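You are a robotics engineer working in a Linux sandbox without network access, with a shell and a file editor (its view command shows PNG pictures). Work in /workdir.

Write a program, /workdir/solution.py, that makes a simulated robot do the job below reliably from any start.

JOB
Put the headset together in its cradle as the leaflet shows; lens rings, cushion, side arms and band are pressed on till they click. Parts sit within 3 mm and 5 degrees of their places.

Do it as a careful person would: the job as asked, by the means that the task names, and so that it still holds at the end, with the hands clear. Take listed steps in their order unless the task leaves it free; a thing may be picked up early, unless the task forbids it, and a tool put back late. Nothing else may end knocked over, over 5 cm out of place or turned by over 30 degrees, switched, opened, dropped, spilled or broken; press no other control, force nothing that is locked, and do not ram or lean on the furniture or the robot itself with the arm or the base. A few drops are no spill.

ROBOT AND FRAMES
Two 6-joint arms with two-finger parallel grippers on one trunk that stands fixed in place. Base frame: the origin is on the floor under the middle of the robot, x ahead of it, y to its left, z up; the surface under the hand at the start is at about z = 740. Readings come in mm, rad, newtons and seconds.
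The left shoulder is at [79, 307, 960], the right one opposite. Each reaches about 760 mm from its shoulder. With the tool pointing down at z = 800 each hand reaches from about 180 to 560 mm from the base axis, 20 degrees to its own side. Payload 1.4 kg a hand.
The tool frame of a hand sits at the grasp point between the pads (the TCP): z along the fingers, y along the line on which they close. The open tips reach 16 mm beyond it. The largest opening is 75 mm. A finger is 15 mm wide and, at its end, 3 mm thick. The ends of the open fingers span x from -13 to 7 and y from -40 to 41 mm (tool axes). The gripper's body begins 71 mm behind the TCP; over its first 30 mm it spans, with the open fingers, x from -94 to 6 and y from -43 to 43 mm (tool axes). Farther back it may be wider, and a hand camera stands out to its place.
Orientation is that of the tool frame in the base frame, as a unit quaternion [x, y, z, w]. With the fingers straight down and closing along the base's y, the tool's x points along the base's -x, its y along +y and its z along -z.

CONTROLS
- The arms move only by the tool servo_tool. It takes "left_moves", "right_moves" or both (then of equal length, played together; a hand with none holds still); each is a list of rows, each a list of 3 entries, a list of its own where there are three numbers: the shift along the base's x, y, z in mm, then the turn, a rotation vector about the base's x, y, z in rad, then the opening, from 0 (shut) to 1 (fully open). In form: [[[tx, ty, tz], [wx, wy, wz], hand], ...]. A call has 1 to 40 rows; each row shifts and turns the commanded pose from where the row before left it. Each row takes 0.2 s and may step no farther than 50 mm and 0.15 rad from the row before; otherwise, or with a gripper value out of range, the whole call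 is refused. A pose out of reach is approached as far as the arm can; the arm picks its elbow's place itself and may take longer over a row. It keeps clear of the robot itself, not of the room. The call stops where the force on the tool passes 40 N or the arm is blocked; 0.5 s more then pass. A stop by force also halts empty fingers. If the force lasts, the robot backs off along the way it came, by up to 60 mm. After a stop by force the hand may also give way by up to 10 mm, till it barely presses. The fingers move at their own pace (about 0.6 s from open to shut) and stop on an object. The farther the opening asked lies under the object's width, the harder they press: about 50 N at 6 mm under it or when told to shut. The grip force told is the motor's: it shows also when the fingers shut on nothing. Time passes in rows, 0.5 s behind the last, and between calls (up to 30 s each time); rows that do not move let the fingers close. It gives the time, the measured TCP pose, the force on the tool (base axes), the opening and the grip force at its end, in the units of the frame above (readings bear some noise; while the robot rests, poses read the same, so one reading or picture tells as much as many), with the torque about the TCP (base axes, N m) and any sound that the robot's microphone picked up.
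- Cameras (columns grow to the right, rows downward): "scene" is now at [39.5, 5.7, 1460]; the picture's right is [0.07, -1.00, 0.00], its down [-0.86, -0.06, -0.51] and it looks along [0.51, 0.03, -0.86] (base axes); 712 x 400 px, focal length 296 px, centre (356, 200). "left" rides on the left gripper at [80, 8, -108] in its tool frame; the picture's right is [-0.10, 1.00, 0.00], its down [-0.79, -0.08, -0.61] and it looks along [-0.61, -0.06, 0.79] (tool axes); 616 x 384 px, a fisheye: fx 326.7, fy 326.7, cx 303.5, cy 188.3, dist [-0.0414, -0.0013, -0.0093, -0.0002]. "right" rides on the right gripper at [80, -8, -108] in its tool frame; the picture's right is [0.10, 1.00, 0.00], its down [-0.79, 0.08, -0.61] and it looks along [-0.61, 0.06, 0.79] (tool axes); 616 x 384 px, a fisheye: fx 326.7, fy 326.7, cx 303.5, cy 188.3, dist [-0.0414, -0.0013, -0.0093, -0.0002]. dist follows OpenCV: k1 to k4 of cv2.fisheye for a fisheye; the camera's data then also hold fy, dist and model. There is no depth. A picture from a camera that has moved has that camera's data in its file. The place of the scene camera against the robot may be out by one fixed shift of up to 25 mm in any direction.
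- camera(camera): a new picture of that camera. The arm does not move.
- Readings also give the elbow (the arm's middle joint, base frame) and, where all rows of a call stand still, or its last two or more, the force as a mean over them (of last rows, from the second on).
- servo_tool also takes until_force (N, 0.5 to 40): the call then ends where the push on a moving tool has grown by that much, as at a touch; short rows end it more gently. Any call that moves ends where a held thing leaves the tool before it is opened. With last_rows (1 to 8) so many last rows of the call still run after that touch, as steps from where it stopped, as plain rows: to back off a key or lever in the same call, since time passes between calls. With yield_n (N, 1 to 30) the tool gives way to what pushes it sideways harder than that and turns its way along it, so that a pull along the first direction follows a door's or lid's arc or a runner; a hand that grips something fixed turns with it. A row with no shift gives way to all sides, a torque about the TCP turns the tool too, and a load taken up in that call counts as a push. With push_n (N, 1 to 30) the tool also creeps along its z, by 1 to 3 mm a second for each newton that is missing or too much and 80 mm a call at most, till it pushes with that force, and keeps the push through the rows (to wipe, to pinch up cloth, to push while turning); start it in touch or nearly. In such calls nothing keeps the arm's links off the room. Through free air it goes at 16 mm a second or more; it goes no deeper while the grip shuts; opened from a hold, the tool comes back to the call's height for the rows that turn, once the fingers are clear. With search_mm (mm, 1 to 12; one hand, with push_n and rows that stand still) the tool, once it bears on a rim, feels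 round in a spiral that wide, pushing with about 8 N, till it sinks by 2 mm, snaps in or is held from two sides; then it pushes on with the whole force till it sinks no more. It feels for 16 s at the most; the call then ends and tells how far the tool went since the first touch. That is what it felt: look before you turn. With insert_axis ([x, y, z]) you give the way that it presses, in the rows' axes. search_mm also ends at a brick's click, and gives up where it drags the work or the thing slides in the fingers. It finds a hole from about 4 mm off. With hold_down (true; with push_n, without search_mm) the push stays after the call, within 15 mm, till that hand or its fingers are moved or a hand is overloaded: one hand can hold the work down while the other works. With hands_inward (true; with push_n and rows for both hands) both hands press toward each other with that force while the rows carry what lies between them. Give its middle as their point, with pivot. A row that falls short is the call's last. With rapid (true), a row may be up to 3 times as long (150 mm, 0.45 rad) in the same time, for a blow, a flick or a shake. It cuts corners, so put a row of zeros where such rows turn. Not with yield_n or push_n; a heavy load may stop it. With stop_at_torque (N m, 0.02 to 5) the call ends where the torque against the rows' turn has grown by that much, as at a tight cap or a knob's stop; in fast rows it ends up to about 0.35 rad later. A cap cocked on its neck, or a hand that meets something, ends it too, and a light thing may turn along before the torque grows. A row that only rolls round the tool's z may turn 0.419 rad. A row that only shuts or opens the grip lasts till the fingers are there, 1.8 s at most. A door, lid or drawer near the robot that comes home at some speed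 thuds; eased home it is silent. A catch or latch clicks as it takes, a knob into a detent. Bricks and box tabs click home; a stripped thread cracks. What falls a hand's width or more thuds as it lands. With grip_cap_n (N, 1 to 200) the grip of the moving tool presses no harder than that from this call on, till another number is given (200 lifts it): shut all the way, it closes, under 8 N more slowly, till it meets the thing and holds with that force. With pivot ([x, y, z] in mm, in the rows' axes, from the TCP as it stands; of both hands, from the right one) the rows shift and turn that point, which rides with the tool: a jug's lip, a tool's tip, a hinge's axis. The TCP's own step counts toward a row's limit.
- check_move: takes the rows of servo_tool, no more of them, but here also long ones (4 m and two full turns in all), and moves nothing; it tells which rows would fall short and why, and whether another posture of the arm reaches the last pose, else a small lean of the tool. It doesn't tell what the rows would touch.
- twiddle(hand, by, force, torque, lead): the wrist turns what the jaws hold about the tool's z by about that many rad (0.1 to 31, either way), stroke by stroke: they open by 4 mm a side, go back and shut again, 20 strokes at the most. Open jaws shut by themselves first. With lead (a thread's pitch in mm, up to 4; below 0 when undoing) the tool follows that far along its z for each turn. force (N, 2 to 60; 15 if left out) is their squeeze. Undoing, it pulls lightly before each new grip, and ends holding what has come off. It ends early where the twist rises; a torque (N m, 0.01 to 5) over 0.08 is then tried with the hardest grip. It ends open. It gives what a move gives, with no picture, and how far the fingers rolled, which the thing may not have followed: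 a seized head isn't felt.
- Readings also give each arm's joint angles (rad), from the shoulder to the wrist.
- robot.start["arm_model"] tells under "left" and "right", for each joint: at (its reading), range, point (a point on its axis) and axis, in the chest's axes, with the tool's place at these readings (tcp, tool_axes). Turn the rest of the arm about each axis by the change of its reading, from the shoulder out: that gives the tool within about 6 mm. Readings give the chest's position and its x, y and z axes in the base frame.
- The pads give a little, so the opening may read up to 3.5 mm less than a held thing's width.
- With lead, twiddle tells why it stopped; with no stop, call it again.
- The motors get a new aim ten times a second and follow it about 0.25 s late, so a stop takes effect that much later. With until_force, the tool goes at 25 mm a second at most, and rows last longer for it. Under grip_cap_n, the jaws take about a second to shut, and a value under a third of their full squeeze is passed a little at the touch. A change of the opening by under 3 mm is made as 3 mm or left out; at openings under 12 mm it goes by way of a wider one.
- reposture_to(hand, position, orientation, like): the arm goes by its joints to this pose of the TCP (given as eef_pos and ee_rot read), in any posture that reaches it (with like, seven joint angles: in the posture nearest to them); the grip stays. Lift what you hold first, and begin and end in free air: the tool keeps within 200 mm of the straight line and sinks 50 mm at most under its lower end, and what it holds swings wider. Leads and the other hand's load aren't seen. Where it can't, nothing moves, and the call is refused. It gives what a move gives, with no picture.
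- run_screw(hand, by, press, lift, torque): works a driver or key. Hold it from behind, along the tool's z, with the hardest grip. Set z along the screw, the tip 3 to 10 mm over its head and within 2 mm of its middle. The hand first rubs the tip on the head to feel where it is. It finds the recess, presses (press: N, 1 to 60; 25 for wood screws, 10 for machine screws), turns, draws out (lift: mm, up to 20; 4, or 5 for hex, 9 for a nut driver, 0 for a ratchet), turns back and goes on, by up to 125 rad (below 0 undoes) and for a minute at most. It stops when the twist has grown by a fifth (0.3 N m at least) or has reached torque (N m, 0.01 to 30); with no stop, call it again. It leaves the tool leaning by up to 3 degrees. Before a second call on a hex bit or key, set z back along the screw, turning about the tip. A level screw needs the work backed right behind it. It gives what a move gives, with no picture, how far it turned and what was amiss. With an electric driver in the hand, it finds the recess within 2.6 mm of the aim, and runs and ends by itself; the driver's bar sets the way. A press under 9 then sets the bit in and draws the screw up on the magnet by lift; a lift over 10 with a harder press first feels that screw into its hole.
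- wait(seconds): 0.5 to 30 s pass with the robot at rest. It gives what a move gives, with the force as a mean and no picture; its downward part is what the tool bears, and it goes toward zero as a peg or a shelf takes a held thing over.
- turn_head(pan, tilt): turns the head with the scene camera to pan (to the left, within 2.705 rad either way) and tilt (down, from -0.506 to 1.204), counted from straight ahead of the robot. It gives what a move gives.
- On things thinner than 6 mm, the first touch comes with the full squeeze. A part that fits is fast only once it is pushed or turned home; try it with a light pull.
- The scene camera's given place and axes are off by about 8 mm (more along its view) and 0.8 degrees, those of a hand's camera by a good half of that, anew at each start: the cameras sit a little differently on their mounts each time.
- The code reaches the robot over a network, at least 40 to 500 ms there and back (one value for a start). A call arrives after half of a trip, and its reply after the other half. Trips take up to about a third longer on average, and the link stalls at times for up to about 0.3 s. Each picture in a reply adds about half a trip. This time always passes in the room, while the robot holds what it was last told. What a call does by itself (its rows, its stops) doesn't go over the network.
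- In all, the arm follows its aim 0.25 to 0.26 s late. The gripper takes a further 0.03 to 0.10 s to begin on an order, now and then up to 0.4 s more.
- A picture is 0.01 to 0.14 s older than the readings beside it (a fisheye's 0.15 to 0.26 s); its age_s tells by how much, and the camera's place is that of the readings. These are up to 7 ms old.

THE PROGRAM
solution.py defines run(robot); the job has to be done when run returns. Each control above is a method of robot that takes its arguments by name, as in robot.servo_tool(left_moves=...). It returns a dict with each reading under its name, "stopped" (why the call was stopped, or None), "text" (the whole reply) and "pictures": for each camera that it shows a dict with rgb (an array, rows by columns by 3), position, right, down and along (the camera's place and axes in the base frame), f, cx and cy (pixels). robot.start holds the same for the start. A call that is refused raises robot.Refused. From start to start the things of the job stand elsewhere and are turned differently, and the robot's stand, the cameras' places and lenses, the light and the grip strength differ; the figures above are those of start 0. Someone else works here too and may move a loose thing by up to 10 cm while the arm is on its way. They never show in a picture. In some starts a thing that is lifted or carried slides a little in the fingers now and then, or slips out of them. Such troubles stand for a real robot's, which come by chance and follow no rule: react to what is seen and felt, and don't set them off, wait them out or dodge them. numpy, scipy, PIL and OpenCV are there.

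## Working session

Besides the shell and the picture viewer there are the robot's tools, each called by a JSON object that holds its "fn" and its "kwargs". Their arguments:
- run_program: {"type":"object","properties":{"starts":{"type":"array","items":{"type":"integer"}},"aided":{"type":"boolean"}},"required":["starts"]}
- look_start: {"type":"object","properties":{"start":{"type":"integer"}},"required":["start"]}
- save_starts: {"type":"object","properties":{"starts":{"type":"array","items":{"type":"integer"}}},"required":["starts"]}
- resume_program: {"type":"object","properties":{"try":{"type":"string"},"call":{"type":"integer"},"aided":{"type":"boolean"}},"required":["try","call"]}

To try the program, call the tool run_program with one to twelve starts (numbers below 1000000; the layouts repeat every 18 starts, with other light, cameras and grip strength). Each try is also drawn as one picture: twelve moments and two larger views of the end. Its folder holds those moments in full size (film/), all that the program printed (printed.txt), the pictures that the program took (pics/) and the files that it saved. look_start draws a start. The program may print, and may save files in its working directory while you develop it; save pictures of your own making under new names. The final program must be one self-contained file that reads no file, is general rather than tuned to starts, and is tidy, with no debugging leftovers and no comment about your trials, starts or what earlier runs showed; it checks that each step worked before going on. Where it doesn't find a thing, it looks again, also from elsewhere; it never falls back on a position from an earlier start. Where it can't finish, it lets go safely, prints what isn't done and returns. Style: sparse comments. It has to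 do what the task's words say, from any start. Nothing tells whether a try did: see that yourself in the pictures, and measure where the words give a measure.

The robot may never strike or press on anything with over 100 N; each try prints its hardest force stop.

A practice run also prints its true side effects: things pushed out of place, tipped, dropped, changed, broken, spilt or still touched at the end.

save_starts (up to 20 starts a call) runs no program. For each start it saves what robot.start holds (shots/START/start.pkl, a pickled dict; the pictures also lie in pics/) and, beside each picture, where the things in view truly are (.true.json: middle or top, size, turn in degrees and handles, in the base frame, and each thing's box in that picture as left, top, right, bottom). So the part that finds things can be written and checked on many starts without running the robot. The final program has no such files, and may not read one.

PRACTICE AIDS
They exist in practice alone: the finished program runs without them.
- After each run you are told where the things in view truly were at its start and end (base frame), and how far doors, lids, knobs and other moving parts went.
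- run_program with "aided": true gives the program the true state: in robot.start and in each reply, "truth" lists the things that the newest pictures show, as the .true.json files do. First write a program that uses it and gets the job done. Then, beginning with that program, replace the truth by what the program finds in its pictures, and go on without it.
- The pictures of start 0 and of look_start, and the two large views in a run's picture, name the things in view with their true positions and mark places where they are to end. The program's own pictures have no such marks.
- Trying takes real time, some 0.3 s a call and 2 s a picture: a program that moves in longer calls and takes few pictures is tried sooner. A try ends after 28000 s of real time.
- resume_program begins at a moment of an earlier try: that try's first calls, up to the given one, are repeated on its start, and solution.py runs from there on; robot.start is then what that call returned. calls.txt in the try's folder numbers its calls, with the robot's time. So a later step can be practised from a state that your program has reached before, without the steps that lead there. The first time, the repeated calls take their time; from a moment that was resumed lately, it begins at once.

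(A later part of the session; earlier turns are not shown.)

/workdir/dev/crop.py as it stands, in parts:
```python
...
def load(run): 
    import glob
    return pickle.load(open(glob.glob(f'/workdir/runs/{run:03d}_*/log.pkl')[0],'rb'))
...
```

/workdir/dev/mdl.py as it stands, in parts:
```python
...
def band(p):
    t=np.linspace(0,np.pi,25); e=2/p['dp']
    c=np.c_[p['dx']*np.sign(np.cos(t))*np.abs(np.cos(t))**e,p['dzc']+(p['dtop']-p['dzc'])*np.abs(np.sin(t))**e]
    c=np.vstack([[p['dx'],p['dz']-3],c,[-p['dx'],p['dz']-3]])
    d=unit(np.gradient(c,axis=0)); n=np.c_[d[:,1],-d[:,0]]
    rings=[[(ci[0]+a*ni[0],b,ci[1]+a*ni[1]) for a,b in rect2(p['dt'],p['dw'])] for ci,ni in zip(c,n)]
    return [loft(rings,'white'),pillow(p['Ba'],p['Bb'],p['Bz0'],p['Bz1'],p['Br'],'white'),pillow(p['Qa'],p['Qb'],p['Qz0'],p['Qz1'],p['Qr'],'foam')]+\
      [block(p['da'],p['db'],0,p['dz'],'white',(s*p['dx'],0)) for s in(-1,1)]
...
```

View /workdir/start0/pics/000_scene.png

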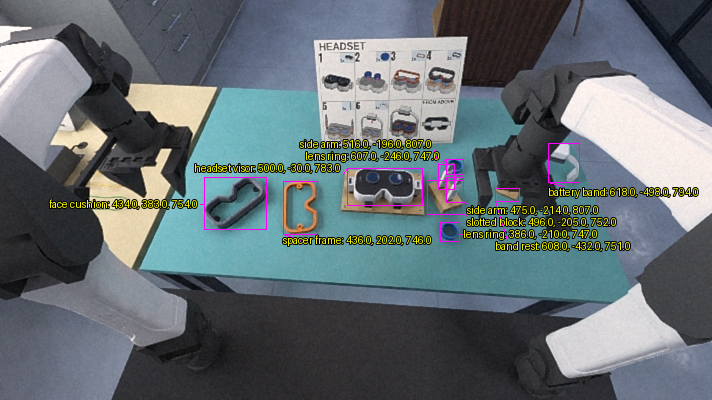

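```bash
cd /workdir/dev; cat kin.py xlib.py ba0.py ba2.py fing.py fing3.py kerr.py sheet.py
```

```text
import numpy as np, pickle
from scipy.spatial.transform import Rotation as Rot
R0 = np.diag([-1., 1., -1.])
def rotv(v): return Rot.from_rotvec(v).as_matrix()
def rz(a): return rotv([0,0,a])
def logr(R): return Rot.from_matrix(R).as_rotvec()
class Kin:
    def __init__(s, m, chest=(0,0,960.)):
        idx=[0,1,3,4,5,6]
        s.at=np.array(m['at'])[idx]; s.rng=np.array(m['range'])[idx]
        s.pt=np.array(m['point'])[idx]+chest; s.ax=np.array(m['axis'])[idx]
        s.ax/=np.linalg.norm(s.ax,axis=1)[:,None]
        s.tcp=np.array(m['tcp'])+chest; s.R=Rot.from_matrix(np.array(m['tool_axes']).T).as_matrix()
    def fk(s,q,jac=False):
        R=np.eye(3); t=np.zeros(3); A=[];P=[]
        for i in range(6):
            A.append(R@s.ax[i]); P.append(R@s.pt[i]+t)
            Ri=rotv(s.ax[i]*(q[i]-s.at[i]))
            t=R@(s.pt[i]-Ri@s.pt[i])+t; R=R@Ri
        p=R@s.tcp+t; Rt=R@s.R
        if not jac: return p,Rt
        A=np.array(A);P=np.array(P)
        return p,Rt,np.vstack([np.cross(A,p-P).T,A.T]),P
    def ik(s,p,R,q=None):
        q=s.at.copy() if q is None else np.array(q,float)
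        for it in range(60):
            pp,RR,J,_=s.fk(q,True)
            e=np.r_[(p-pp)/200,logr(R@RR.T)]
            if np.linalg.norm(e)<1e-4: return q,True
            J=J.copy(); J[:3]/=200
            d=np.linalg.solve(J.T@J+1e-3*np.eye(6),J.T@e)
            d*=min(1,0.4/np.abs(d).max())
            q=q+d
        return q,False
    def margin(s,q): return np.minimum(q-s.rng[:,0],s.rng[:,1]-q)
if __name__=='__main__':
    d=pickle.load(open('../shots/0/start.pkl','rb'))
    k=Kin(d['arm_model']['right'])
    np.set_printoptions(precision=2,suppress=True,linewidth=200)
    print(k.fk(np.array([0.176, 0.375, 1.344, 1.408, 1.564, 0.175])))
    for z in (750,820,870,950,1000,1050):
        print('z',z)
        for r in (150,200,250,300,400,500,550,600,630,660):
            q,ok=k.ik(np.array([60.+r,-300,z]),R0)
            print('  r',r,ok,q,k.margin(q).min().round(2))
import numpy as np, pickle
from kin import *
np.set_printoptions(precision=2,suppress=True,linewidth=200)
CAM={'left':(np.array([80,8,-108.]),np.array([[-0.10,1,0],[-0.79,-0.08,-0.61],[-0.61,-0.06,0.79]]).T),
     'right':(np.array([80,-8,-108.]),np.array([[0.10,1,0],[-0.79,0.08,-0.61],[-0.61,0.06,0.79]]).T)}
CAM={k:(p,Rot.from_matrix(R).as_matrix()) for k,(p,R) in CAM.items()}
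SPH=[(-3,y,8,10) for y in(-38,0,38)]+[(-10,y,-18,16) for y in(-38,0,38)]+[(-25,y,-45,28) for y in(-38,0,38)]+\
    [(x,y,-88,25) for x in(-75,-45,-12) for y in(-35,0,35)]+[(-44,0,-125,42),(-44,0,-165,42),(85,0,-115,28),(35,0,-120,18)]
SPH=np.array(SPH,float)
def spheres(k,q):
    p,R,J,P=k.fk(q,True)
    S=[np.c_[SPH[:,:3]@R.T+p,SPH[:,3]]]
    S.append(np.array([np.r_[P[2]+(P[3]-P[2])*t,48] for t in np.linspace(0,1,6)]+[np.r_[P[4],40]]))
    return np.vstack(S)
def clearance(S,boxes):
    d=(S[:,2]-S[:,3]-740).min()
    for c,sz,yaw in boxes:
        l=np.abs((S[:,:3]-c)@rz(yaw))-np.array(sz)/2
        d=min(d,(np.linalg.norm(np.maximum(l,0),axis=1)+np.minimum(l.max(1),0)-S[:,3]).min())
    return d
def boxes_of(truth,V):
    B=[(np.array(t['centre']),t['size'],np.radians(t['yaw'])) for t in truth]
    B.append((np.array([V[0]+215,V[1],873]),[470,200,270],-np.pi/2))
    return B
def lookR(az,el,roll):
    a=np.array([np.cos(el)*np.cos(az),np.cos(el)*np.sin(az),-np.sin(el)])
    r=np.array([-np.sin(az),np.cos(az),0]); d=np.cross(a,r)
    return np.c_[r,d,a]@rz(roll)
def view(k,h,P,az,el,dist,boxes,q0):
    best=None
    for roll in np.radians([0,20,-20,45,-45,70,-70,90,-90,120,-120,150,-150,180]):
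        Rc=lookR(az,el,roll); pc=np.array(P)-dist*(Rc@np.array([0,-0.2,0.98]))
        R=Rc@CAM[h][1].T; p=pc-R@CAM[h][0]
        q,ok=k.ik(p,R,q0)
        if ok and k.margin(q).min()>0.04 and clearance(spheres(k,q),boxes)>22: return q
class Arm:
    def __init__(s,robot,h):
        s.robot=robot; s.h=h; s.k=Kin(robot.start['arm_model'][h]); s.r=robot.start; s.g=1.0
        s.q=s.meas(); s.log=[]
    def meas(s): return np.array(s.r[s.h+'_joint angles'])[[0,1,3,4,5,6]]
    def goq(s,*qs,**kw):
        rows=[]
        for q in qs:
            n=1
            while True:
                ps=[s.k.fk(s.q+(q-s.q)*t) for t in np.linspace(0,1,n+1)]
                rr=[[(b[0]-a[0]),logr(b[1]@a[1].T)] for a,b in zip(ps,ps[1:])]
                if max(np.linalg.norm(r[0]) for r in rr)<35 and max(np.linalg.norm(r[1]) for r in rr)<0.13: break
                n+=1
            rows+=[[r[0].tolist(),r[1].tolist(),s.g] for r in rr]; s.q=q
        for i in range(0,len(rows),40):
            s.r=s.robot.servo_tool(**{s.h+'_moves':rows[i:i+40]},**kw)
            if s.r['stopped']: print('STOP',s.r['stopped'])
    def safe(s,q,boxes):
        def clear(a,b): return min(clearance(spheres(s.k,a+(b-a)*t),boxes) for t in np.linspace(0,1,14))>15
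        if clear(s.q,q): return s.goq(q)
        rng=np.random.default_rng(0)
        for i in range(300):
            m=(s.q+q)/2+rng.normal(size=6)*min(0.5,0.1+i*0.01)+np.array([0,-0.25,0,0,0,0])
            if s.k.margin(m).min()>0.03 and clear(s.q,m) and clear(m,q): return s.goq(m,q)
        print('no path'); return False
    def snap(s,tag,cam=None):
        cam=cam or s.h
        c=s.robot.camera(camera=cam)
        s.log.append(dict(tag=tag,cam=cam,pic=c['pictures'][cam],r={k:v for k,v in s.r.items() if k not in('pictures','text')},truth=c.get('truth')))
from mdl import *; from crop import *
import sys,pickle
def handmask(L,cam):
    ims=np.array([l['pic']['rgb'] for l in L if l['cam']==cam and l['r'][cam+'_width']>70]).max(3)
    m=(np.percentile(ims,85,axis=0)<125)&(np.percentile(ims,60,axis=0)<100)
    m=cv2.morphologyEx(m.astype(np.uint8),cv2.MORPH_OPEN,np.ones((3,3)))
    return cv2.dilate(m,np.ones((9,9)))>0
def world(run):
    L=load(run); T={}
    for l in L:
        for t in l['truth']: T[t['name'],tuple(t['centre'])]=t
    W=[]
    for (n,c),t in T.items():
        k={'spacer frame':'spacer','lens ring':'ring','face cushion':'cushion','battery band':'band','headset visor':'visor','slotted block':'holder'}.get(n)
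        if k: W.append([k,frame([c[0],c[1],740 if not t['tilt'] else 744],rz(np.radians(t['yaw'])))])
    return L,W
def draw(pic,es,s=2,box=None):
    im=cv2.resize((255*(pic.rgb/255.)**0.75).astype(np.uint8),None,fx=s,fy=s,interpolation=cv2.INTER_CUBIC)
    for uv,col in es:
        for u in uv: cv2.circle(im,tuple(((u+.5)*s-.5).round().astype(int)),1,col,-1)
    if box is not None: im=im[box[1]*s:box[3]*s,box[0]*s:box[2]*s]
    return im
if __name__=='__main__':
    M={k:Mesh(f(P0)) for k,f in BUILD.items()}
    L,W=world(4); mk={c:handmask(L,c) for c in('left','right')}
    out=[]
    for i in (1,8,12,21,25,26):
        p=Picture(L[i]['pic']); sc=[(M[k],inv(p.T)@T) for k,T in W]
        es=[(edges(p,sc,k,p.T[2,:3],mk[L[i]['cam']])['uv'],(255,0,0)) for k in range(len(sc))]
        out.append((str(i),draw(p,es)))
    sheet(out,'/workdir/pics/s.png',2,0.75)
import ba, mdl, fing, fing3, vis
from ba import *
fs=pickle.load(open('fst2.pkl','rb')); st=pickle.load(open('st.pkl','rb'))
def ring(p):
    b=p['rbev']
    return [turned([(p['ro'],0),(p['ro'],p['rh']-b),(p['ro']-.6*b,p['rh']),(p['ri']+.3*b,p['rh']),(p['ri'],p['rh']-b),(p['ri'],0)],['blue','blue','blue','blue','lens','blue'],tube=True,n=40)]
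BUILD['ring']=ring
P=st['P']; new=dict(rbev=1.2,ri=20,rh=15,px=66,pr=2.4,pz=75,py=0,ut=3,uh=27.5); P.update(new); P0.update(P)
ba.FIX.update(px=66,pr=2.4,pz=75,py=0)
for v in st['V']:
    key=({4:15,5:16}[v['run']],v['cam']); m=Mesh(fing.hand(fs['P'],75,v['cam']),50); T=inv(fs['X'][key]); p=v['p']
    if ('m',key) not in fs:
        uv=np.stack(np.meshgrid(np.arange(616),np.arange(384)),-1).reshape(-1,2)
        hit=np.concatenate([cast(p.rays(u),[(m,T)])[1]>=0 for u in np.array_split(uv,20)]).reshape(384,616); hit[300:,90:530]=1
        fs['m',key]=cv2.dilate(hit.astype(np.uint8),np.ones((7,7)))>0
    v['mask']=fs['m',key]
M={k:Mesh(f(P)) for k,f in BUILD.items()}
for v in st['V']:
    if np.median(np.abs(v['res']))>0.22: fitcam(v,M,st['W'][v['run']])
for reach in (4,3,2,2): solve(st,3,reach)
print({n:(round(st['P'][n],2),round(st['sd'].get(n,0),2)) for n in P0}.__repr__().replace('np.float64',''))
print([(v['run'],v['i'],float(np.median(np.abs(v['res'])).round(2))) for v in st['V'] if np.median(np.abs(v['res']))>0.2])
for run in (4,5): print([(k,untwist(T).round(2).tolist()) for k,T in st['W'][run]])
pickle.dump(st,open('st2.pkl','wb'))
show(st,[(5,24,'ring'),(5,25,'ring'),(5,0,'cushion'),(5,3,'cushion'),(5,14,'holder'),(4,25,'band')])
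from ba import *
import glob
NOM={'left':twist([80,7.9,-107.6,-0.496,-0.548,1.603]),'right':twist([80,-7.9,-107.6,-0.534,-0.485,1.417])}
F0=dict(zt=16,xf0=6,xb0=-6,yo0=2,yi0=0, z1=8,xb1=-14,yo1=4, z2=-3,xb2=-24,yo2=6.5,yi2=0, z3=-25,xb3=-50,yo3=15,yi3=1.5,z4=-46,xb4=-80,yo4=22,yi4=3,z5=-62,xb5=-92,yo5=23,yi5=4,xf5=6,
   rz0=-58,rz1=-74,rx=7,rx0=-8,ry=-36,bz=-71,bx=-20,by=43,bx2=-94)
def finger(p):
    R=[]
    for k in(5,4,3,2,1,0):
        z=p.get(f'z{k}',p['zt']); xf=p['xf0']+(p['xf5']-p['xf0'])*(p['zt']-z)/78; yi=p.get(f'yi{k}',p['yi0']); yo=p[f'yo{k}']; xb=p[f'xb{k}']
        R.append([(xf,yi,z),(xf,yo,z),(xb,yi+(1.5 if k<4 else 6),z),(xb,yi,z)])
    return loft(R,'hand')
def mirror(s): return s[0]*[1,-1,1],s[1][:,::-1],s[2]
def hand(p,w,side):
    f=finger(p); f=moved(f,frame([0,w/2,0]))
    rack=loft([at(np.array([(p['rx'],p['ry']),(p['rx'],p['yo5']),(p['rx0'],p['yo5']),(p['rx0'],p['ry'])]),z,(0,w/2)) for z in(p['rz1'],p['rz0'])],'hand')
    body=block((p['bx']-p['bx2'])/2,p['by'],-150,p['bz'],'hand',((p['bx']+p['bx2'])/2,0))
    return [f,mirror(f),rack if side=='left' else mirror(rack),body]
def gradients(pic,s):
    im=cv2.GaussianBlur(pic.img,(0,0),s); return np.gradient(im,axis=1),np.gradient(im,axis=0)
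def coarse_mount(v,P):
    p=v['p']; m=Mesh(hand(P,v['w'],v['cam'])[:2],1.5); T=inv(NOM[v['cam']]); e=edges(p,[(m,T)],0,np.array([0,0,-1.]))
    k=e['open']; Pc=apply(T,m.P[e['idx'][k]]); n=e['n'][k]; d=e['d'][k]; gx,gy=gradients(p,2.5)
    g=np.arange(-15,15.1,1.0); G=np.stack(np.meshgrid(g,g,g[::2]),-1).reshape(-1,3)
    u=np.clip(p.project(Pc[None]-G[:,None]).round().astype(int),0,[615,383])
    s=((gx[u[...,1],u[...,0]]*n[:,:1]+gy[u[...,1],u[...,0]]*n[:,1:])*d).sum(-1)
    return np.clip(s,-10,10).sum(1),G
def fsolve(st,its,reach):
    V,X,P=st['V'],st['X'],st['P']; names=[n for n in P if n not in('bx','bx2','rz1','z5','z3')]
    for it in range(its):
        xo={k:6*i for i,k in enumerate(X)}; N=6*len(X); po=N+np.arange(len(names)); N+=len(names); H=np.zeros((N,N)); g=np.zeros(N); cache={}; res=[]
        for v in V:
            key=(round(v['w'],1),v['cam'])
            if key not in cache:
                m=Mesh(hand(P,v['w'],v['cam']),1.5)
                cache[key]=m,np.array([(m.points(np.vstack([s[0] for s in hand({**P,n:P[n]+.01},v['w'],v['cam'])]))-m.P)/.01 for n in names])
            m,dP=cache[key]; p=v['p']; T=inv(X[v['key']]); e=edges(p,[(m,T)],0,np.array([0,0,-1.])); e={k:x[e['open']] for k,x in e.items()}; v['uv']=e['uv']
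            q,w=search(p,e,e['uv'],reach); Pc=apply(T,m.P[e['idx']]); a=jac_point(p,Pc,e['n']); al=a@T[:3,:3]
            r=((q-e['uv'])*e['n']).sum(1); res+=list(r[w>.5]); v['res']=np.median(np.abs(r[w>.5])); w=w/(1+(r/(0.3*reach))**2)*v['wt']
            J=np.c_[-a,-np.cross(Pc,a),(dP[:,e['idx']]*al).sum(-1).T]; ix=np.r_[xo[v['key']]+np.arange(6),po]
            H[np.ix_(ix,ix)]+=J.T@(J*w[:,None]); g[ix]+=J.T@(w*r)
        s=np.array([5,5,5,.005,.005,.005])*0.7
        for k,o in xo.items(): H[o:o+6,o:o+6]+=np.diag(1/s**2); g[o:o+6]-=untwist(inv(NOM[k[1]])@X[k])/s**2
        H[po,po]+=0.02; x=np.linalg.solve(H,g)
        for k,o in xo.items(): X[k]=X[k]@twist(x[o:o+6])
        for n,o in zip(names,po): P[n]+=x[o]
    print(reach,np.median(np.abs(res)))
if __name__=='__main__':
    V=[]
    for f in glob.glob('../runs/006_*/log.pkl'):
        for l in pickle.load(open(f,'rb')):
            if l['tag'].startswith('own'): V.append(dict(key=(int(f.split('start')[1].split('/')[0]),l['cam']),cam=l['cam'],p=Picture(l['pic']),w=l['r'][l['cam']+'_width'],wt=1))
    for s in range(36):
        d=pickle.load(open(f'../shots/{s}/start.pkl','rb'))
        for h in NOM: V.append(dict(key=(s,h),cam=h,p=Picture(d['pictures'][h]),w=d[h+'_width'],wt=0.5))
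    print([v['w'] for v in V[:8]])
    X={}
    for key in {v['key'] for v in V}:
        S=[coarse_mount(v,F0) for v in V if v['key']==key]; X[key]=NOM[key[1]]@frame(S[0][1][sum(s for s,G in S).argmax()])
    st=dict(V=V,X=X,P=dict(F0))
    for reach in(12,8,6,4,3,2): fsolve(st,3,reach)
    print({k:round(float(v),2) for k,v in st['P'].items()})
    E=np.array([untwist(inv(NOM[k[1]])@x) for k,x in X.items()]); E[:,3:]*=57.3; print(E.mean(0),E.std(0),np.abs(E).max(0))
    print([round(float(v['res']),2) for v in V])
    pickle.dump(st,open('fst.pkl','wb'))
    sheet([(str(v['key']),draw(v['p'],[(v['uv'],(255,0,0))],2,(80,120,530,384))) for v in [V[i] for i in(0,1,3,4,6,40)]],'/workdir/pics/s.png',2,1)
import fing
from fing import *
F1=dict(zt=16,xf0=6.5,xb0=-5.5,yo0=2.8,yi0=0, z1=-10,xb1=-28,yo1=7,yi1=0.7, z4=-49,xb4=-62.5,yo4=22.7,yi4=2.8,z5=-62.5,xb5=-73,yo5=24,yi5=3,xf5=6.5,
   rz0=-62,rz1=-72,rx=6,rx0=-10,ry=-35,bz=-68,bx=-8,by=42,bx2=-80)
def finger(p):
    R=[]
    for k in(5,4,1,0):
        z=p.get(f'z{k}',p['zt']); xf=p['xf0']; yi=p[f'yi{k}']; yo=p[f'yo{k}']; xb=p[f'xb{k}']
        R.append([(xf,yi,z),(xf,yo,z),(xb,yi+(2.5 if k<4 else 10),z),(xb,yi,z)])
    return loft(R,'hand')
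fing.finger=finger
oe=fing.edges
def ed(p,sc,k,up):
    e=oe(p,sc,k,up); m=sc[0][0]; P=m.P[e['idx']]; keep=(P[:,2]>-63.5)&(P[:,0]>-55); return {k:x[keep] for k,x in e.items()}
fing.edges=ed
if __name__=='__main__':
    st=pickle.load(open('fst.pkl','rb')); st['P']=dict(F1); st['V']=[v for v in st['V'] if v['w']>10 and v['res']<0.6]
    for reach in(4,3,2,2): fsolve(st,4,reach)
    print({k:round(float(v),2) for k,v in st['P'].items()})
    X=st['X'];V=st['V']
    for h in NOM:
        E=np.array([untwist(inv(NOM[k[1]])@x) for k,x in X.items() if k[1]==h]); E[:,3:]*=57.3; print(E.mean(0),E.std(0),np.abs(E).max(0), NOM[h][:3,:3]@E.mean(0)[:3])
    print([round(float(v['res']),2) for v in V[:24]])
    for k in [(15,'left'),(15,'right'),(16,'left'),(16,'right')]: print(k,untwist(inv(NOM[k[1]])@X[k])*[1,1,1,57,57,57])
    pickle.dump(st,open('fst2.pkl','wb'))
from ba import *
from kin import Kin
from scipy.optimize import least_squares
st=pickle.load(open('st.pkl','rb'))
for run,start in((4,15),(5,16)):
  d=pickle.load(open(f'../shots/{start}/start.pkl','rb'))
  for h in('left','right'):
    k=Kin(d['arm_model'][h]); V=[v for v in st['V'] if v['run']==run and v['cam']==h and np.median(np.abs(v['res']))<0.3]
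    Q=np.array([np.array(v['r'][h+'_joint angles'])[[0,1,3,4,5,6]] for v in V])
    X=[inv(frame(*k.fk(q)))@v['p'].T for q,v in zip(Q,V)]
    print(run,h,'read mount',np.mean([untwist(x) for x in X],0).round(3).tolist(),np.std([untwist(x) for x in X],0).round(4).tolist())
    X0=twist(np.mean([untwist(x) for x in X],0))
    E=np.array([np.r_[v['T'][:3,3]-v['p'].T[:3,3],np.degrees(logr(v['T'][:3,:3]@v['p'].T[:3,:3].T))] for v in V])
    def f(x):
        out=[]
        for q,v in zip(Q,V):
            T=frame(*k.fk(q+x[:6]))@X0@twist(x[6:12]); out+=list(np.r_[T[:3,3]-v['T'][:3,3],np.degrees(logr(T[:3,:3]@v['T'][:3,:3].T))*3])
        return np.r_[out,x[:6]/0.03,x[6:9]/4,x[9:12]/0.008]
    s=least_squares(f,np.zeros(12)); print('dq',np.degrees(s.x[:6]),'mount',s.x[6:9],np.degrees(s.x[9:]))
    R=s.fun[:-12].reshape(-1,6)/[1,1,1,3,3,3]
    for q,v,e,r in zip(Q,V,E,R):
        T=v['T']@inv(X0@twist(s.x[6:12])); qq,ok=k.ik(T[:3,3],T[:3,:3],q)
        print(v['i'],q,e,np.degrees(qq-q))
    print('rms',R.std(0))
import pickle,sys,cv2,numpy as np
def sheet(items,out,cols=3,scale=1.0,rot=True):
    ims=[]
    for t,im in items:
        im=cv2.cvtColor(np.ascontiguousarray(im[::-1,::-1] if rot else im),cv2.COLOR_RGB2BGR)
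        if scale!=1: im=cv2.resize(im,None,fx=scale,fy=scale,interpolation=cv2.INTER_CUBIC if scale>1 else cv2.INTER_AREA)
        cv2.putText(im,t,(5,18),0,0.55,(0,255,255),2); ims.append(im)
    H=max(i.shape[0] for i in ims); W=max(i.shape[1] for i in ims)
    S=np.zeros((H*((len(ims)+cols-1)//cols),W*cols,3),np.uint8)
    for i,im in enumerate(ims): S[i//cols*H:i//cols*H+im.shape[0],i%cols*W:i%cols*W+im.shape[1]]=im
    cv2.imwrite(out,S)
if __name__=='__main__':
    L=pickle.load(open(sys.argv[1],'rb')); idx=eval(sys.argv[2])
    sheet([(f"{i} {L[i]['tag']}",L[i]['pic']['rgb']) for i in idx],'/workdir/pics/s.png',int(sys.argv[3]),float(sys.argv[4]))
```

```bash
cd /workdir; cat solution.py; python3 -c "
import pickle,numpy as np
d=pickle.load(open('dev/st2.pkl','rb'));print(d.keys());print({k:round(float(v),2) for k,v in d['P'].items()})
d=pickle.load(open('dev/fst2.pkl','rb'));print(d.keys());print({k:round(float(v),2) for k,v in d['P'].items()})
s=pickle.load(open('shots/0/start.pkl','rb'));print(s.keys());print(s['arm_model']);print(s['text'][:3000])
"; cat shots/0/pics/000_scene.true.json; ls runs pics
```

```text
import sys; sys.path.insert(0,'/workdir/dev')
from xlib import *
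def run(robot):
    L,Rr=Arm(robot,'left'),Arm(robot,'right')
    def go(a,p,R):
        q,ok=a.k.ik(np.array(p,float),R,np.array([0,0.3,1.8,1.,1.57,0])); print(q,ok,a.k.margin(q).min())
        if ok and a.k.margin(q).min()>0.01: a.goq(q); return True
    go(L,[330,380,900],R0); go(Rr,[330,-330,960],R0)
    go(L,[330,380,900],rz(-1.2)@R0); go(Rr,[330,-330,960],rz(1.2)@R0)
    for a in (L,Rr):
        for g in (1,0.6,0.3,0.0,):
            a.g=g; a.goq(a.q); a.r=robot.wait(seconds=0.6); a.snap(f'own {g}')
        a.g=1
    if abs(robot.start['left_eef_pos'][1]-401.6)<1:
        go(L,[350,160,1000],R0)
        go(Rr,[340,-110,950],rz(np.pi/2)@R0)
        for y,p in((0,[330,70,850]),(-90,[340,70,850]),(-45,[340,70,850]),(60,[330,70,850]),(-130,[340,70,850])):
            if go(L,p,rz(np.radians(y))@R0): Rr.r=L.r; Rr.snap(f'grip {y}')
    pickle.dump(L.log+Rr.log,open('log.pkl','wb'))
{"time_s": 0.0, "things": [{"name": "spacer frame", "centre": [436.0, 202.0, 746.0], "size": [162.0, 90.0, 12.0], "yaw": 10.0, "tilt": 0, "foot_top_z": [740.0, 752.0], "box": [283, 181, 317, 234]}, {"name": "lens ring", "centre": [386.0, -210.0, 747.0], "size": [47.0, 47.0, 15.0], "yaw": 65.0, "tilt": 0, "foot_top_z": [740.0, 755.0], "box": [440, 222, 459, 241]}, {"name": "side arm", "centre": [475.0, -214.0, 807.0], "size": [9.0, 24.0, 123.0], "yaw": 24.0, "tilt": 0, "foot_top_z": [746.0, 869.0], "box": [446, 177, 463, 202]}, {"name": "lens ring", "centre": [607.0, -246.0, 747.0], "size": [47.0, 47.0, 15.0], "yaw": 18.0, "tilt": 0, "foot_top_z": [740.0, 755.0], "box": [446, 159, 463, 174]}, {"name": "side arm", "centre": [516.0, -196.0, 807.0], "size": [9.0, 24.0, 123.0], "yaw": 24.0, "tilt": 0, "foot_top_z": [746.0, 869.0], "box": [438, 164, 454, 189]}, {"name": "face cushion", "centre": [434.0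, 383.0, 754.0], "size": [165.0, 93.0, 28.0], "yaw": 141.0, "tilt": 0, "foot_top_z": [740.0, 767.0], "box": [204, 177, 266, 229]}, {"name": "battery band", "centre": [618.0, -498.0, 794.0], "size": [201.0, 48.0, 108.0], "yaw": 72.0, "tilt": 0, "foot_top_z": [740.0, 848.0], "box": [548, 143, 579, 182]}, {"name": "slotted block", "centre": [496.0, -205.0, 752.0], "size": [90.0, 60.0, 24.0], "yaw": 24.0, "tilt": 0, "foot_top_z": [740.0, 764.0], "box": [427, 180, 463, 214]}, {"name": "headset visor", "centre": [500.0, -30.0, 783.0], "size": [204.0, 94.0, 63.0], "yaw": -90.0, "tilt": 0, "foot_top_z": [752.0, 815.0], "box": [347, 168, 422, 205]}, {"name": "band rest", "centre": [608.0, -432.0, 751.0], "size": [216.0, 60.0, 22.0], "yaw": -28.0, "tilt": 0, "foot_top_z": [740.0, 762.0], "box": [495, 188, 519, 201]}]}pics:
leaf.png
s.png
s2.png
sc0.png
sc1.png
sc2.png

runs:
002_start1
003_start0
004_start15
005_start16
006_start0
006_start12
006_start2
006_start8Traceback (most recent call last):
  File "<string>", line 3, in <module>
    d=pickle.load(open('dev/st2.pkl','rb'));print(d.keys());print({k:round(float(v),2) for k,v in d['P'].items()})
ModuleNotFoundError: No module named 'vis'
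```

```bash
cd /workdir/dev; export OMP_NUM_THREADS=1; python3 -c "
import pickle,numpy as np
d=pickle.load(open('st2.pkl','rb'));print(d.keys());print({k:round(float(v),2) for k,v in d['P'].items()})
d=pickle.load(open('fst2.pkl','rb'));print(d.keys());print({k:round(float(v),2) for k,v in d['P'].items()})
s=pickle.load(open('../shots/0/start.pkl','rb'));print(list(s.keys()));print(s['arm_model'])
import json
for i in range(18):
    t=json.load(open(f'../shots/{i}/pics/000_scene.true.json'))['things']
    print(i,' | '.join(f\"{x['name'].split()[-1]} {x['centre'][0]:.0f},{x['centre'][1]:.0f},{x['yaw']:.0f}\"+('T' if x['tilt'] else '') for x in sorted(t,key=lambda x:x['name']) if x['name']!='side arm'))
"
```

```text
dict_keys(['V', 'W', 'W0', 'P', 'sd'])
{'ga': 81.0, 'gb': 45.0, 'gr': 27.86, 'n1': 23.02, 'n2': 4.75, 'nd': -22.08, 'sw': 7.12, 'sh': 11.72, 'ex': 65.95, 'ey': -0.02, 'eo': 7.98, 'ei': 2.87, 'eh': 11.08, 'fz': 53.36, 'fa': 79.96, 'fb': 43.92, 'fr': 26.87, 'f1': 23.5, 'f2': 5.48, 'fd': -20.9, 'rim': 2.53, 'rz': 53.26, 'rim2': 2.54, 'vz0': 15.89, 'lx': 32.03, 'ly': 10.08, 'lr': 19.52, 'lz': 62.59, 'lb': 1.62, 'lg': 15.99, 'px': 66.0, 'py': 0.0, 'pr': 2.4, 'pz': 75.0, 'kx': 94.1, 'ky': 0.04, 'ka': 8.01, 'kb': 14.07, 'kz': 53.66, 'kz0': 21.45, 'ha': 3.96, 'hb': 10.03, 'ba': 114.86, 'bb': 69.79, 'bz': 10.96, 'cx': 40.05, 'cy': 53.71, 'ca': 10.4, 'cb': 5.73, 'cz': 30.39, 'ro': 23.5, 'ri': 20.02, 'rh': 14.07, 'rbev': 0.04, 'ub': 7.72, 'uw': 7.28, 'uo': 0.6, 'uz1': 10.06, 'uz2': 23.75, 'uh': 27.79, 'ut': 4.56, 'ueh': 7.3, 'uo0': 0.13, 'ui': 1.41, 'aa': 4.4, 'ab': 12.07, 'az0': 24.58, 'az1': 94.82, 'ar': 2.69, 'pa': 3.84, 'pb': 8.62, 'ta': 2.36, 'tb': 7.07, 'ah': 122.98, 'sx': 22.46, 'dx': 94.4, 'da': 6.62, 'db': 11.06, 'dz': 30.05, 'dt': 2.09, 'dw': 11.17, 'dtop':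 88.68, 'Ba': 36.26, 'Bb': 21.29, 'Bz0': 82.65, 'Bz1': 108.5, 'Br': 7.12, 'Qa': 39.63, 'Qb': 23.45, 'Qz0': 69.28, 'Qz1': 81.87, 'Qr': 4.35, 'dzc': 32.44, 'dp': 1.93}
dict_keys(['V', 'X', 'P'])
{'zt': 15.28, 'xf0': 6.6, 'xb0': -5.57, 'yo0': 2.83, 'yi0': 0.02, 'z1': -11.3, 'xb1': -27.8, 'yo1': 7.61, 'yi1': 0.65, 'z4': -49.24, 'xb4': -64.61, 'yo4': 23.48, 'yi4': 3.78, 'z5': -62.5, 'xb5': -87.1, 'yo5': 24.07, 'yi5': 14.44, 'xf5': 6.5, 'rz0': -63.69, 'rz1': -72.0, 'rx': 7.19, 'rx0': -10.0, 'ry': -34.37, 'bz': -68.0, 'bx': -8.0, 'by': 42.0, 'bx2': -80.0}
['stopped', 'text', 'clock', 'left_eef_pos', 'left_ee_rot', 'left_contact_force', 'left_wrist_torque', 'left_width', 'left_finger_force', 'left_joint angles', 'left_elbow', 'right_eef_pos', 'right_ee_rot', 'right_contact_force', 'right_wrist_torque', 'right_width', 'right_finger_force', 'right_joint angles', 'right_elbow', 'chest position', 'chest axes', 'head pan, tilt', 'pictures', 'arm_model']
{'left': {'at': [-0.3358, 0.11938, 0.0, 1.57568, 1.44478, 1.58389, -0.33388], 'range': [[-2.58309, 3.01942], [-1.53589, 2.05949], [0.0, 0.0], [0.03491, 3.05433], [-1.53589, 1.53589], [0.03491, 3.10669], [-2.05949, 2.05949]], 'point': [[60.0, 300.0, -40.9], [78.9, 306.6, 0.0], [78.9, 306.6, 0.0], [108.6, 316.9, 262.1], [345.1, 399.5, 291.3], [382.5, 412.6, 217.4], [345.2, 400.0, 182.0]], 'axis': [[0.0, 0.0, -1.0], [-0.3296, 0.9441, 0.0], [0.0, 0.0, 0.0], [-0.3296, 0.9441, 0.0], [-0.3296, 0.9441, 0.0], [0.9441, 0.3296, 0.0017], [0.0027, -0.0129, 0.9999]], 'slides': [False, False, False, False, False, False, False], 'tcp': [300.8, 401.6, 51.1], 'tool_axes': [[-1.0, -0.002, 0.0027], [-0.002, 0.9999, 0.0129], [-0.0027, 0.0129, -0.9999]]}, 'right': {'at': [0.20054, 0.11886, 0.0, 1.68075, 1.33622, 1.56382, 0.20071], 'range': [[-2.58309, 3.01942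], [-1.53589, 2.05949], [0.0, 0.0], [0.03491, 3.05433], [-1.53589, 1.53589], [0.03491, 3.10669], [-2.05949, 2.05949]], 'point': [[60.0, -300.0, -40.9], [79.6, -296.0, 0.0], [79.6, -296.0, 0.0], [110.3, -289.8, 262.1], [357.4, -239.5, 265.0], [396.6, -231.6, 191.3], [358.0, -239.2, 155.7]], 'axis': [[0.0, 0.0, 1.0], [-0.1992, 0.98, 0.0], [0.0, 0.0, 0.0], [-0.1992, 0.98, 0.0], [-0.1992, 0.98, 0.0], [-0.9799, -0.1992, -0.0058], [0.0043, 0.008, -1.0]], 'slides': [False, False, False, False, False, False, False], 'tcp': [314.6, -238.1, 24.6], 'tool_axes': [[-1.0, 0.0001, -0.0043], [0.0001, 1.0, 0.008], [0.0043, 0.008, -1.0]]}}
0 rest 608,-432,-28 | band 618,-498,72 | cushion 434,383,141 | visor 500,-30,-90 | ring 386,-210,65 | ring 607,-246,18 | block 496,-205,24 | frame 436,202,10
1 rest 523,-415,8 | band 437,-428,29T | cushion 455,264,-122 | visor 500,-30,-90 | ring 621,-135,-32 | ring 355,-296,-76 | block 482,-224,12 | frame 351,-53,-92
2 rest 540,-377,20 | band 511,-438,88 | cushion 572,365,-1 | visor 500,20,-90 | ring 360,39,110 | ring 561,-260,-85 | block 379,-226,23 | frame 568,189,-175
3 rest 512,-286,-1 | band 596,-338,83 | cushion 398,457,59 | visor 500,70,-90 | ring 360,43,-122 | ring 353,-172,175 | block 505,-81,1 | frame 377,256,10
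4 band 602,-368,173T | cushion 517,444,1 | visor 500,70,-90 | ring 384,25,126 | ring 643,-197,0 | block 487,-144,-40 | frame 383,305,-161
5 rest 461,-265,10 | band 433,-320,-148T | cushion 396,526,90 | visor 500,120,-90 | ring 403,-11,5 | ring 518,-25,179 | block 485,-159,-1 | frame 357,230,-83
6 rest 392,-365,2 | band 459,-422,-29T | cushion 398,390,-111 | visor 500,20,-90 | leaflet 693,-2,-92 | ring 303,-174,89 | ring 399,57,131 | block 494,-156,31 | frame 474,222,-4
7 rest 402,-290,8 | band 382,-345,-146T | cushion 401,487,8 | visor 500,120,-90 | ring 369,-2,7 | ring 502,-25,-96 | block 598,-61,13 | frame 459,309,1
8 rest 564,-393,-20 | band 508,-394,-7T | cushion 598,448,-5 | visor 550,20,-90 | ring 360,84,128 | ring 404,5,-84 | block 419,-198,-16 | frame 610,219,-2
9 rest 508,-249,-5 | band 442,-251,-15T | cushion 380,583,-76 | visor 500,170,-90 | ring 600,-138,68 | ring 481,-16,-96 | block 584,3,18 | frame 345,161,166
10 rest 541,-256,6 | band 459,-285,39T | cushion 563,450,89 | visor 550,120,-90 | ring 405,-109,50 | ring 497,-52,125 | block 504,-164,-1 | frame 380,255,-104
11 rest 561,-235,-29 | band 505,-285,81T | cushion 559,422,12 | visor 500,170,-90 | ring 334,-116,-20 | ring 360,102,158 | block 496,-16,-28 | frame 359,318,-119
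12 rest 480,-305,0 | band 589,-352,-126 | cushion 362,450,175 | ring 309,-36,-104 | ring 492,-90,127 | block 385,-217,11 | frame 444,273,-177
13 band 549,-342,172T | cushion 699,381,141 | ring 458,143,152 | ring 397,-18,178 | frame 484,305,161
14 band 682,-401,108T | cushion 467,446,-117 | ring 470,95,-167 | ring 433,-47,174 | block 472,-200,-12 | frame 546,252,-11
15 rest 529,-192,2 | band 560,-268,149T | cushion 396,540,-139 | visor 500,170,-90 | leaflet 714,165,-83 | ring 333,193,153 | ring 365,-26,84 | block 518,-66,12 | frame 370,372,-175
16 rest 480,-305,0 | band 511,-400,-130T | cushion 512,427,-27 | visor 500,70,-90 | ring 347,-26,130 | ring 539,-96,-40 | block 422,-203,-15 | frame 459,261,-20
17 rest 396,-325,26 | band 394,-383,-171 | cushion 467,413,14 | visor 500,70,-90 | ring 354,-97,66 | ring 603,-77,2 | block 492,-124,21 | frame 369,193,83
```

View /workdir/pics/leaf.png

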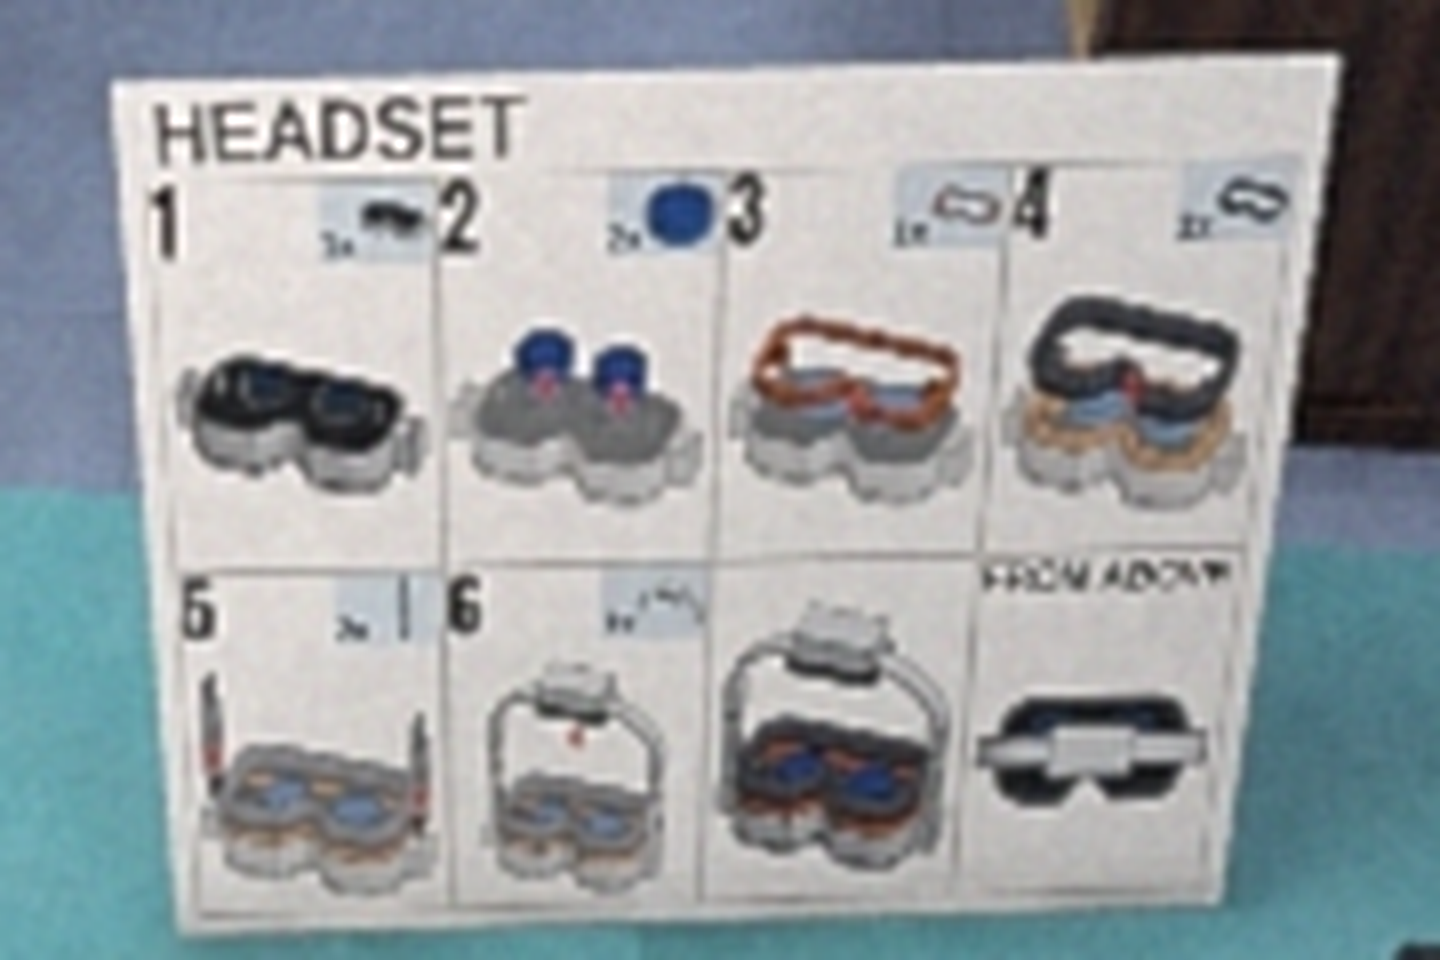

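```bash
mkdir -p /workdir/src && cd /workdir/src && cat > a_base.py <<'EOF'
"""Puts the headset together in its cradle: lens rings, spacer, cushion, side arms, band."""
import cv2
import numpy as np
from scipy.linalg import block_diag
from scipy.spatial.transform import Rotation

TABLE = 740.0
UP = np.array([0, 0, 1.])
DEG = np.pi / 180


class Trouble(Exception):
    pass


# ---------------------------------------------------------------- poses

def unit(v):
    return v / np.maximum(np.linalg.norm(v, axis=-1, keepdims=True), 1e-12)


def norm(v):
    return np.linalg.norm(v, axis=-1)


def shift(x, y=None, z=None):
    p = np.asarray(x, float) if y is None else np.stack(np.broadcast_arrays(x, y, z), -1)
    T = np.zeros(p.shape[:-1] + (4, 4)) + np.eye(4)
    T[..., :3, 3] = p
    return T


def turn(axis, angle):
    i, j = {'x': (1, 2), 'y': (2, 0), 'z': (0, 1)}[axis]
    T = np.zeros(np.shape(angle) + (4, 4)) + np.eye(4)
    T[..., i, i] = T[..., j, j] = np.cos(angle)
    T[..., j, i] = np.sin(angle)
    T[..., i, j] = -np.sin(angle)
    return T


def pose(position, rotation):
    T = shift(position)
    T[..., :3, :3] = rotation.as_matrix()
    return T


def inv(T):
    return np.linalg.inv(T)


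def apply(T, points):
    return points @ np.swapaxes(T[..., :3, :3], -1, -2) + (T[:3, 3] if T.ndim == 2 else T[..., None, :3, 3])


def gap(A, B):
    """The shift and the turn, in base axes, that take pose A to pose B."""
    R = B[..., :3, :3] @ np.swapaxes(A[..., :3, :3], -1, -2)
    return np.concatenate([B[..., :3, 3] - A[..., :3, 3], Rotation.from_matrix(R).as_rotvec()], -1)


def nudge(T, e):
    out = shift(T[..., :3, 3] + e[..., :3])
    out[..., :3, :3] = Rotation.from_rotvec(e[..., 3:]).as_matrix() @ T[..., :3, :3]
    return out


def spread(mm, degrees, T=np.eye(4)):
    """Covariance of a pose, from its deviations along and about the axes of T."""
    R = block_diag(T[:3, :3], T[:3, :3])
    return R * np.r_[np.broadcast_to(mm, 3), np.broadcast_to(degrees, 3) * DEG] ** 2 @ R.T


# ---------------------------------------------------------------- kinematics

UPPER, FORE, KINK, JUT, DROP = 264.0, 252.2, 0.2402, 20.0, 73.8
TOOL = turn('y', np.pi) @ shift(44.4, 0, 166.5)
LOW = np.array([-1.7, -1.536, KINK, -1.536, -1.536, -2.059])
HIGH = np.array([1.7, 2.059, 3.05, 1.536, 1.536, 2.059])


def links(q):
    """Frames of the six joints and the tool, from the shoulder; q is signed alike for both arms."""
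    frames = [turn('z', q[..., 0])]
    for reach, axis, angle in [(shift(JUT, 0, 0), 'y', q[..., 1]), (shift(0, 0, UPPER), 'y', q[..., 2] - KINK),
                               (shift(0, 0, FORE), 'y', q[..., 3] + KINK - np.pi),
                               (shift(0, 0, -DROP), 'x', q[..., 4]), (np.eye(4), 'z', q[..., 5])]:
        frames.append(frames[-1] @ reach @ turn(axis, angle))
    return frames + [frames[-1] @ TOOL]


def joints(T):
    """Inverse of links; out of reach, the elbow angle comes out under its limit."""
    W = T @ inv(TOOL)
    az = np.arctan2(W[..., 1, 3], W[..., 0, 3])
    W = turn('z', -az) @ W
    pitch = np.arctan2(W[..., 0, 2], W[..., 2, 2])
    x, z = W[..., 0, 3] + DROP * np.sin(pitch) - JUT, W[..., 2, 3] + DROP * np.cos(pitch)
    c = (x * x + z * z - UPPER ** 2 - FORE ** 2) / (2 * UPPER * FORE)
    bend = np.arccos(np.clip(c, -1, 1))
    lift = np.arctan2(x, z) - np.arctan2(FORE * np.sin(bend), UPPER + FORE * np.cos(bend))
    return np.stack([az, lift, bend + KINK - np.maximum(c - 1, 0), np.pi + pitch - lift - bend - KINK,
                     -np.arcsin(np.clip(W[..., 1, 2], -1, 1)), np.arctan2(W[..., 1, 0], W[..., 1, 1])], -1)


def jacobian(q):
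    frames = links(q)
    columns = []
    for F, k in zip(frames, (2, 1, 1, 1, 0, 2)):
        axis = F[..., :3, k]
        columns.append(np.concatenate([np.cross(axis, frames[-1][..., :3, 3] - F[..., :3, 3]), axis], -1))
    return np.stack(columns, -1)
EOF
cat > /tmp/t1.py <<'EOF'
import sys; sys.path.insert(0,'/workdir/src')
from a_base import *
import pickle
np.set_printoptions(precision=3,suppress=True,linewidth=200)
for run in ('004_start15','005_start16'):
    L=pickle.load(open(f'/workdir/runs/{run}/log.pkl','rb'))
    E=[]
    for l in L:
        r=l['r']
        for h,s in(('left',1),('right',-1)):
            j=np.array(r[h+'_joint angles']); q=np.array([-s*j[0],j[1],j[3],j[4],s*(j[5]-np.pi/2),s*j[6]])
            T=pose(np.array(r[h+'_eef_pos'])-[60,300*s,960.2],Rotation.from_quat(r[h+'_ee_rot']))
            E.append(np.r_[gap(links(q)[-1],T),joints(T)-q])
    E=np.array(E); print(E.mean(0),E.std(0),np.abs(E).max(0),sep='\n')
for q in ([1.0,-0.35,1.75,1.4,0,0],[1.2,-0.4,1.8,1.4,0,0],[1.3,-0.3,1.8,1.45,0,0]):
    for F in links(np.array(q))[2:]:
        p=F[:3,3]+[60,300,960]; c=np.array([40,0,1460]); print(p,(c+(p-c)*720/(1460-p[2]))[:2])
    print()
EOF
python3 /tmp/t1.py
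```

```text
[ 0.271 -0.058 -0.268  0.     0.    -0.    -0.     0.002 -0.001 -0.     0.    -0.   ]
[0.328 0.35  0.252 0.001 0.001 0.001 0.001 0.001 0.001 0.001 0.001 0.001]
[0.979 1.255 0.872 0.003 0.003 0.003 0.002 0.004 0.005 0.003 0.003 0.003]
[ 0.224  0.056 -0.246  0.     0.    -0.     0.     0.001 -0.001 -0.001 -0.    -0.   ]
[0.262 0.348 0.282 0.001 0.001 0.001 0.001 0.001 0.002 0.001 0.001 0.001]
[0.749 0.75  0.854 0.002 0.003 0.003 0.003 0.004 0.006 0.004 0.003 0.003]
[  21.895  240.655 1207.994] [-11.727 687.571]
[ 146.812  435.201 1308.754] [ 548.473 2071.758]
[ 160.169  456.004 1239.218] [ 431.888 1487.092]
[ 160.169  456.004 1239.218] [ 431.888 1487.092]
[ 167.701  467.735 1067.465] [274.234 857.933]

[  29.994  222.821 1203.16 ] [ 11.951 624.635]
[ 113.771  438.306 1303.92 ] [ 380.305 2021.913]
[ 122.729  461.348 1234.384] [ 304.01  1472.282]
[ 122.729  461.348 1234.384] [ 304.01  1472.282]
[ 127.781  474.342 1062.63 ] [199.051 859.467]

[  44.48   244.097 1212.209] [ 53.019 709.266]
[ 108.707  475.449 1289.384] [ 329.945 2006.394]
[ 112.467  488.99  1216.934] [ 254.658 1448.467]
[ 112.467  488.99  1216.934] [ 254.658 1448.467]
[ 109.288  477.541 1045.026] [160.218 828.557]
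```

```bash
cd /workdir && cat > solution.py <<'EOF'
import sys; sys.path.insert(0,'/workdir/src')
from a_base import *
import pickle
np.set_printoptions(precision=1,suppress=True,linewidth=200)
def run(robot):
    S={'left':shift(60,300,960.2),'right':shift(60,-300,960.2)}
    st={'r':robot.start}; log=[]
    def meas(h): r=st['r']; return joints(inv(S[h])@pose(r[h+'_eef_pos'],Rotation.from_quat(r[h+'_ee_rot'])))
    cmd={h:meas(h) for h in S}
    def go(tg,g=1.0,n=None,tag=''):
        if n is None:
            n=1
            for h,q in tg.items():
                T=links(np.linspace(cmd[h],q,41))[-1]; e=gap(T[:-1],T[1:])
                n=max(n,int(norm(e[:,:3]).max()*40/35)+1,int(norm(e[:,3:]).max()*40/0.13)+1)
        kw={}
        for h,q in tg.items():
            T=links(np.linspace(cmd[h],q,n+1))[-1]; e=gap(T[:-1],T[1:]); cmd[h]=np.array(q,float)
            kw[h+'_moves']=[[x[:3].tolist(),x[3:].tolist(),g] for x in e]
        st['r']=robot.servo_tool(**kw)
        if st['r']['stopped']: print('STOP',st['r']['stopped'])
        log.append(dict(tag=tag,cmd=dict(cmd),meas={h:meas(h) for h in S},r={k:v for k,v in st['r'].items() if k not in('text','pictures')}))
    def snap(c,tag):
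        d=robot.camera(camera=c); log.append(dict(tag=tag,cam=c,pic=d['pictures'][c],truth=d.get('truth'),r={k:v for k,v in st['r'].items() if k not in('text','pictures')}))
    go({'left':np.array([1.3,-0.2,1.75,1.45,0,0]),'right':np.array([-1.3,-0.2,1.75,1.45,0,0])})
    st['r']=robot.turn_head(pan=0,tilt=1.0); snap('scene','park')
    if abs(robot.start['left_eef_pos'][1]-401.6)<1:
        for pan in(1.3,-1.3):
            robot.turn_head(pan=pan,tilt=0.7); snap('scene','room')
    if int(robot.start['left_eef_pos'][0]*10)%3==0 or abs(robot.start['left_eef_pos'][1]-401.6)<1:
        q0={'left':np.array([-0.3,0.55,1.45,0.65,0.2,0.2]),'right':np.array([0.1,0.45,1.55,0.65,0.2,-0.3])}
        go(q0,tag='q0')
        sg=np.array([1,1,-1,1,1,1.])
        for a in(0.06,0,0.06,0.055,0.05,0.045,0.04,0.035,0.03,0.025,0.023,0.021,0.019,0.021,0.023,0.025,0.027):
            go({h:q0[h]+a*sg for h in S},n=2 if a in(0,0.06) else 1,tag=f'a{a}')
        for k in range(3):
            st['r']=robot.wait(seconds=2); log.append(dict(tag='wait',cmd=dict(cmd),meas={h:meas(h) for h in S},r={k:v for k,v in st['r'].items() if k not in('text','pictures')}))
    pickle.dump(log,open('log.pkl','wb'))
EOF
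```

```text
(no output)
```

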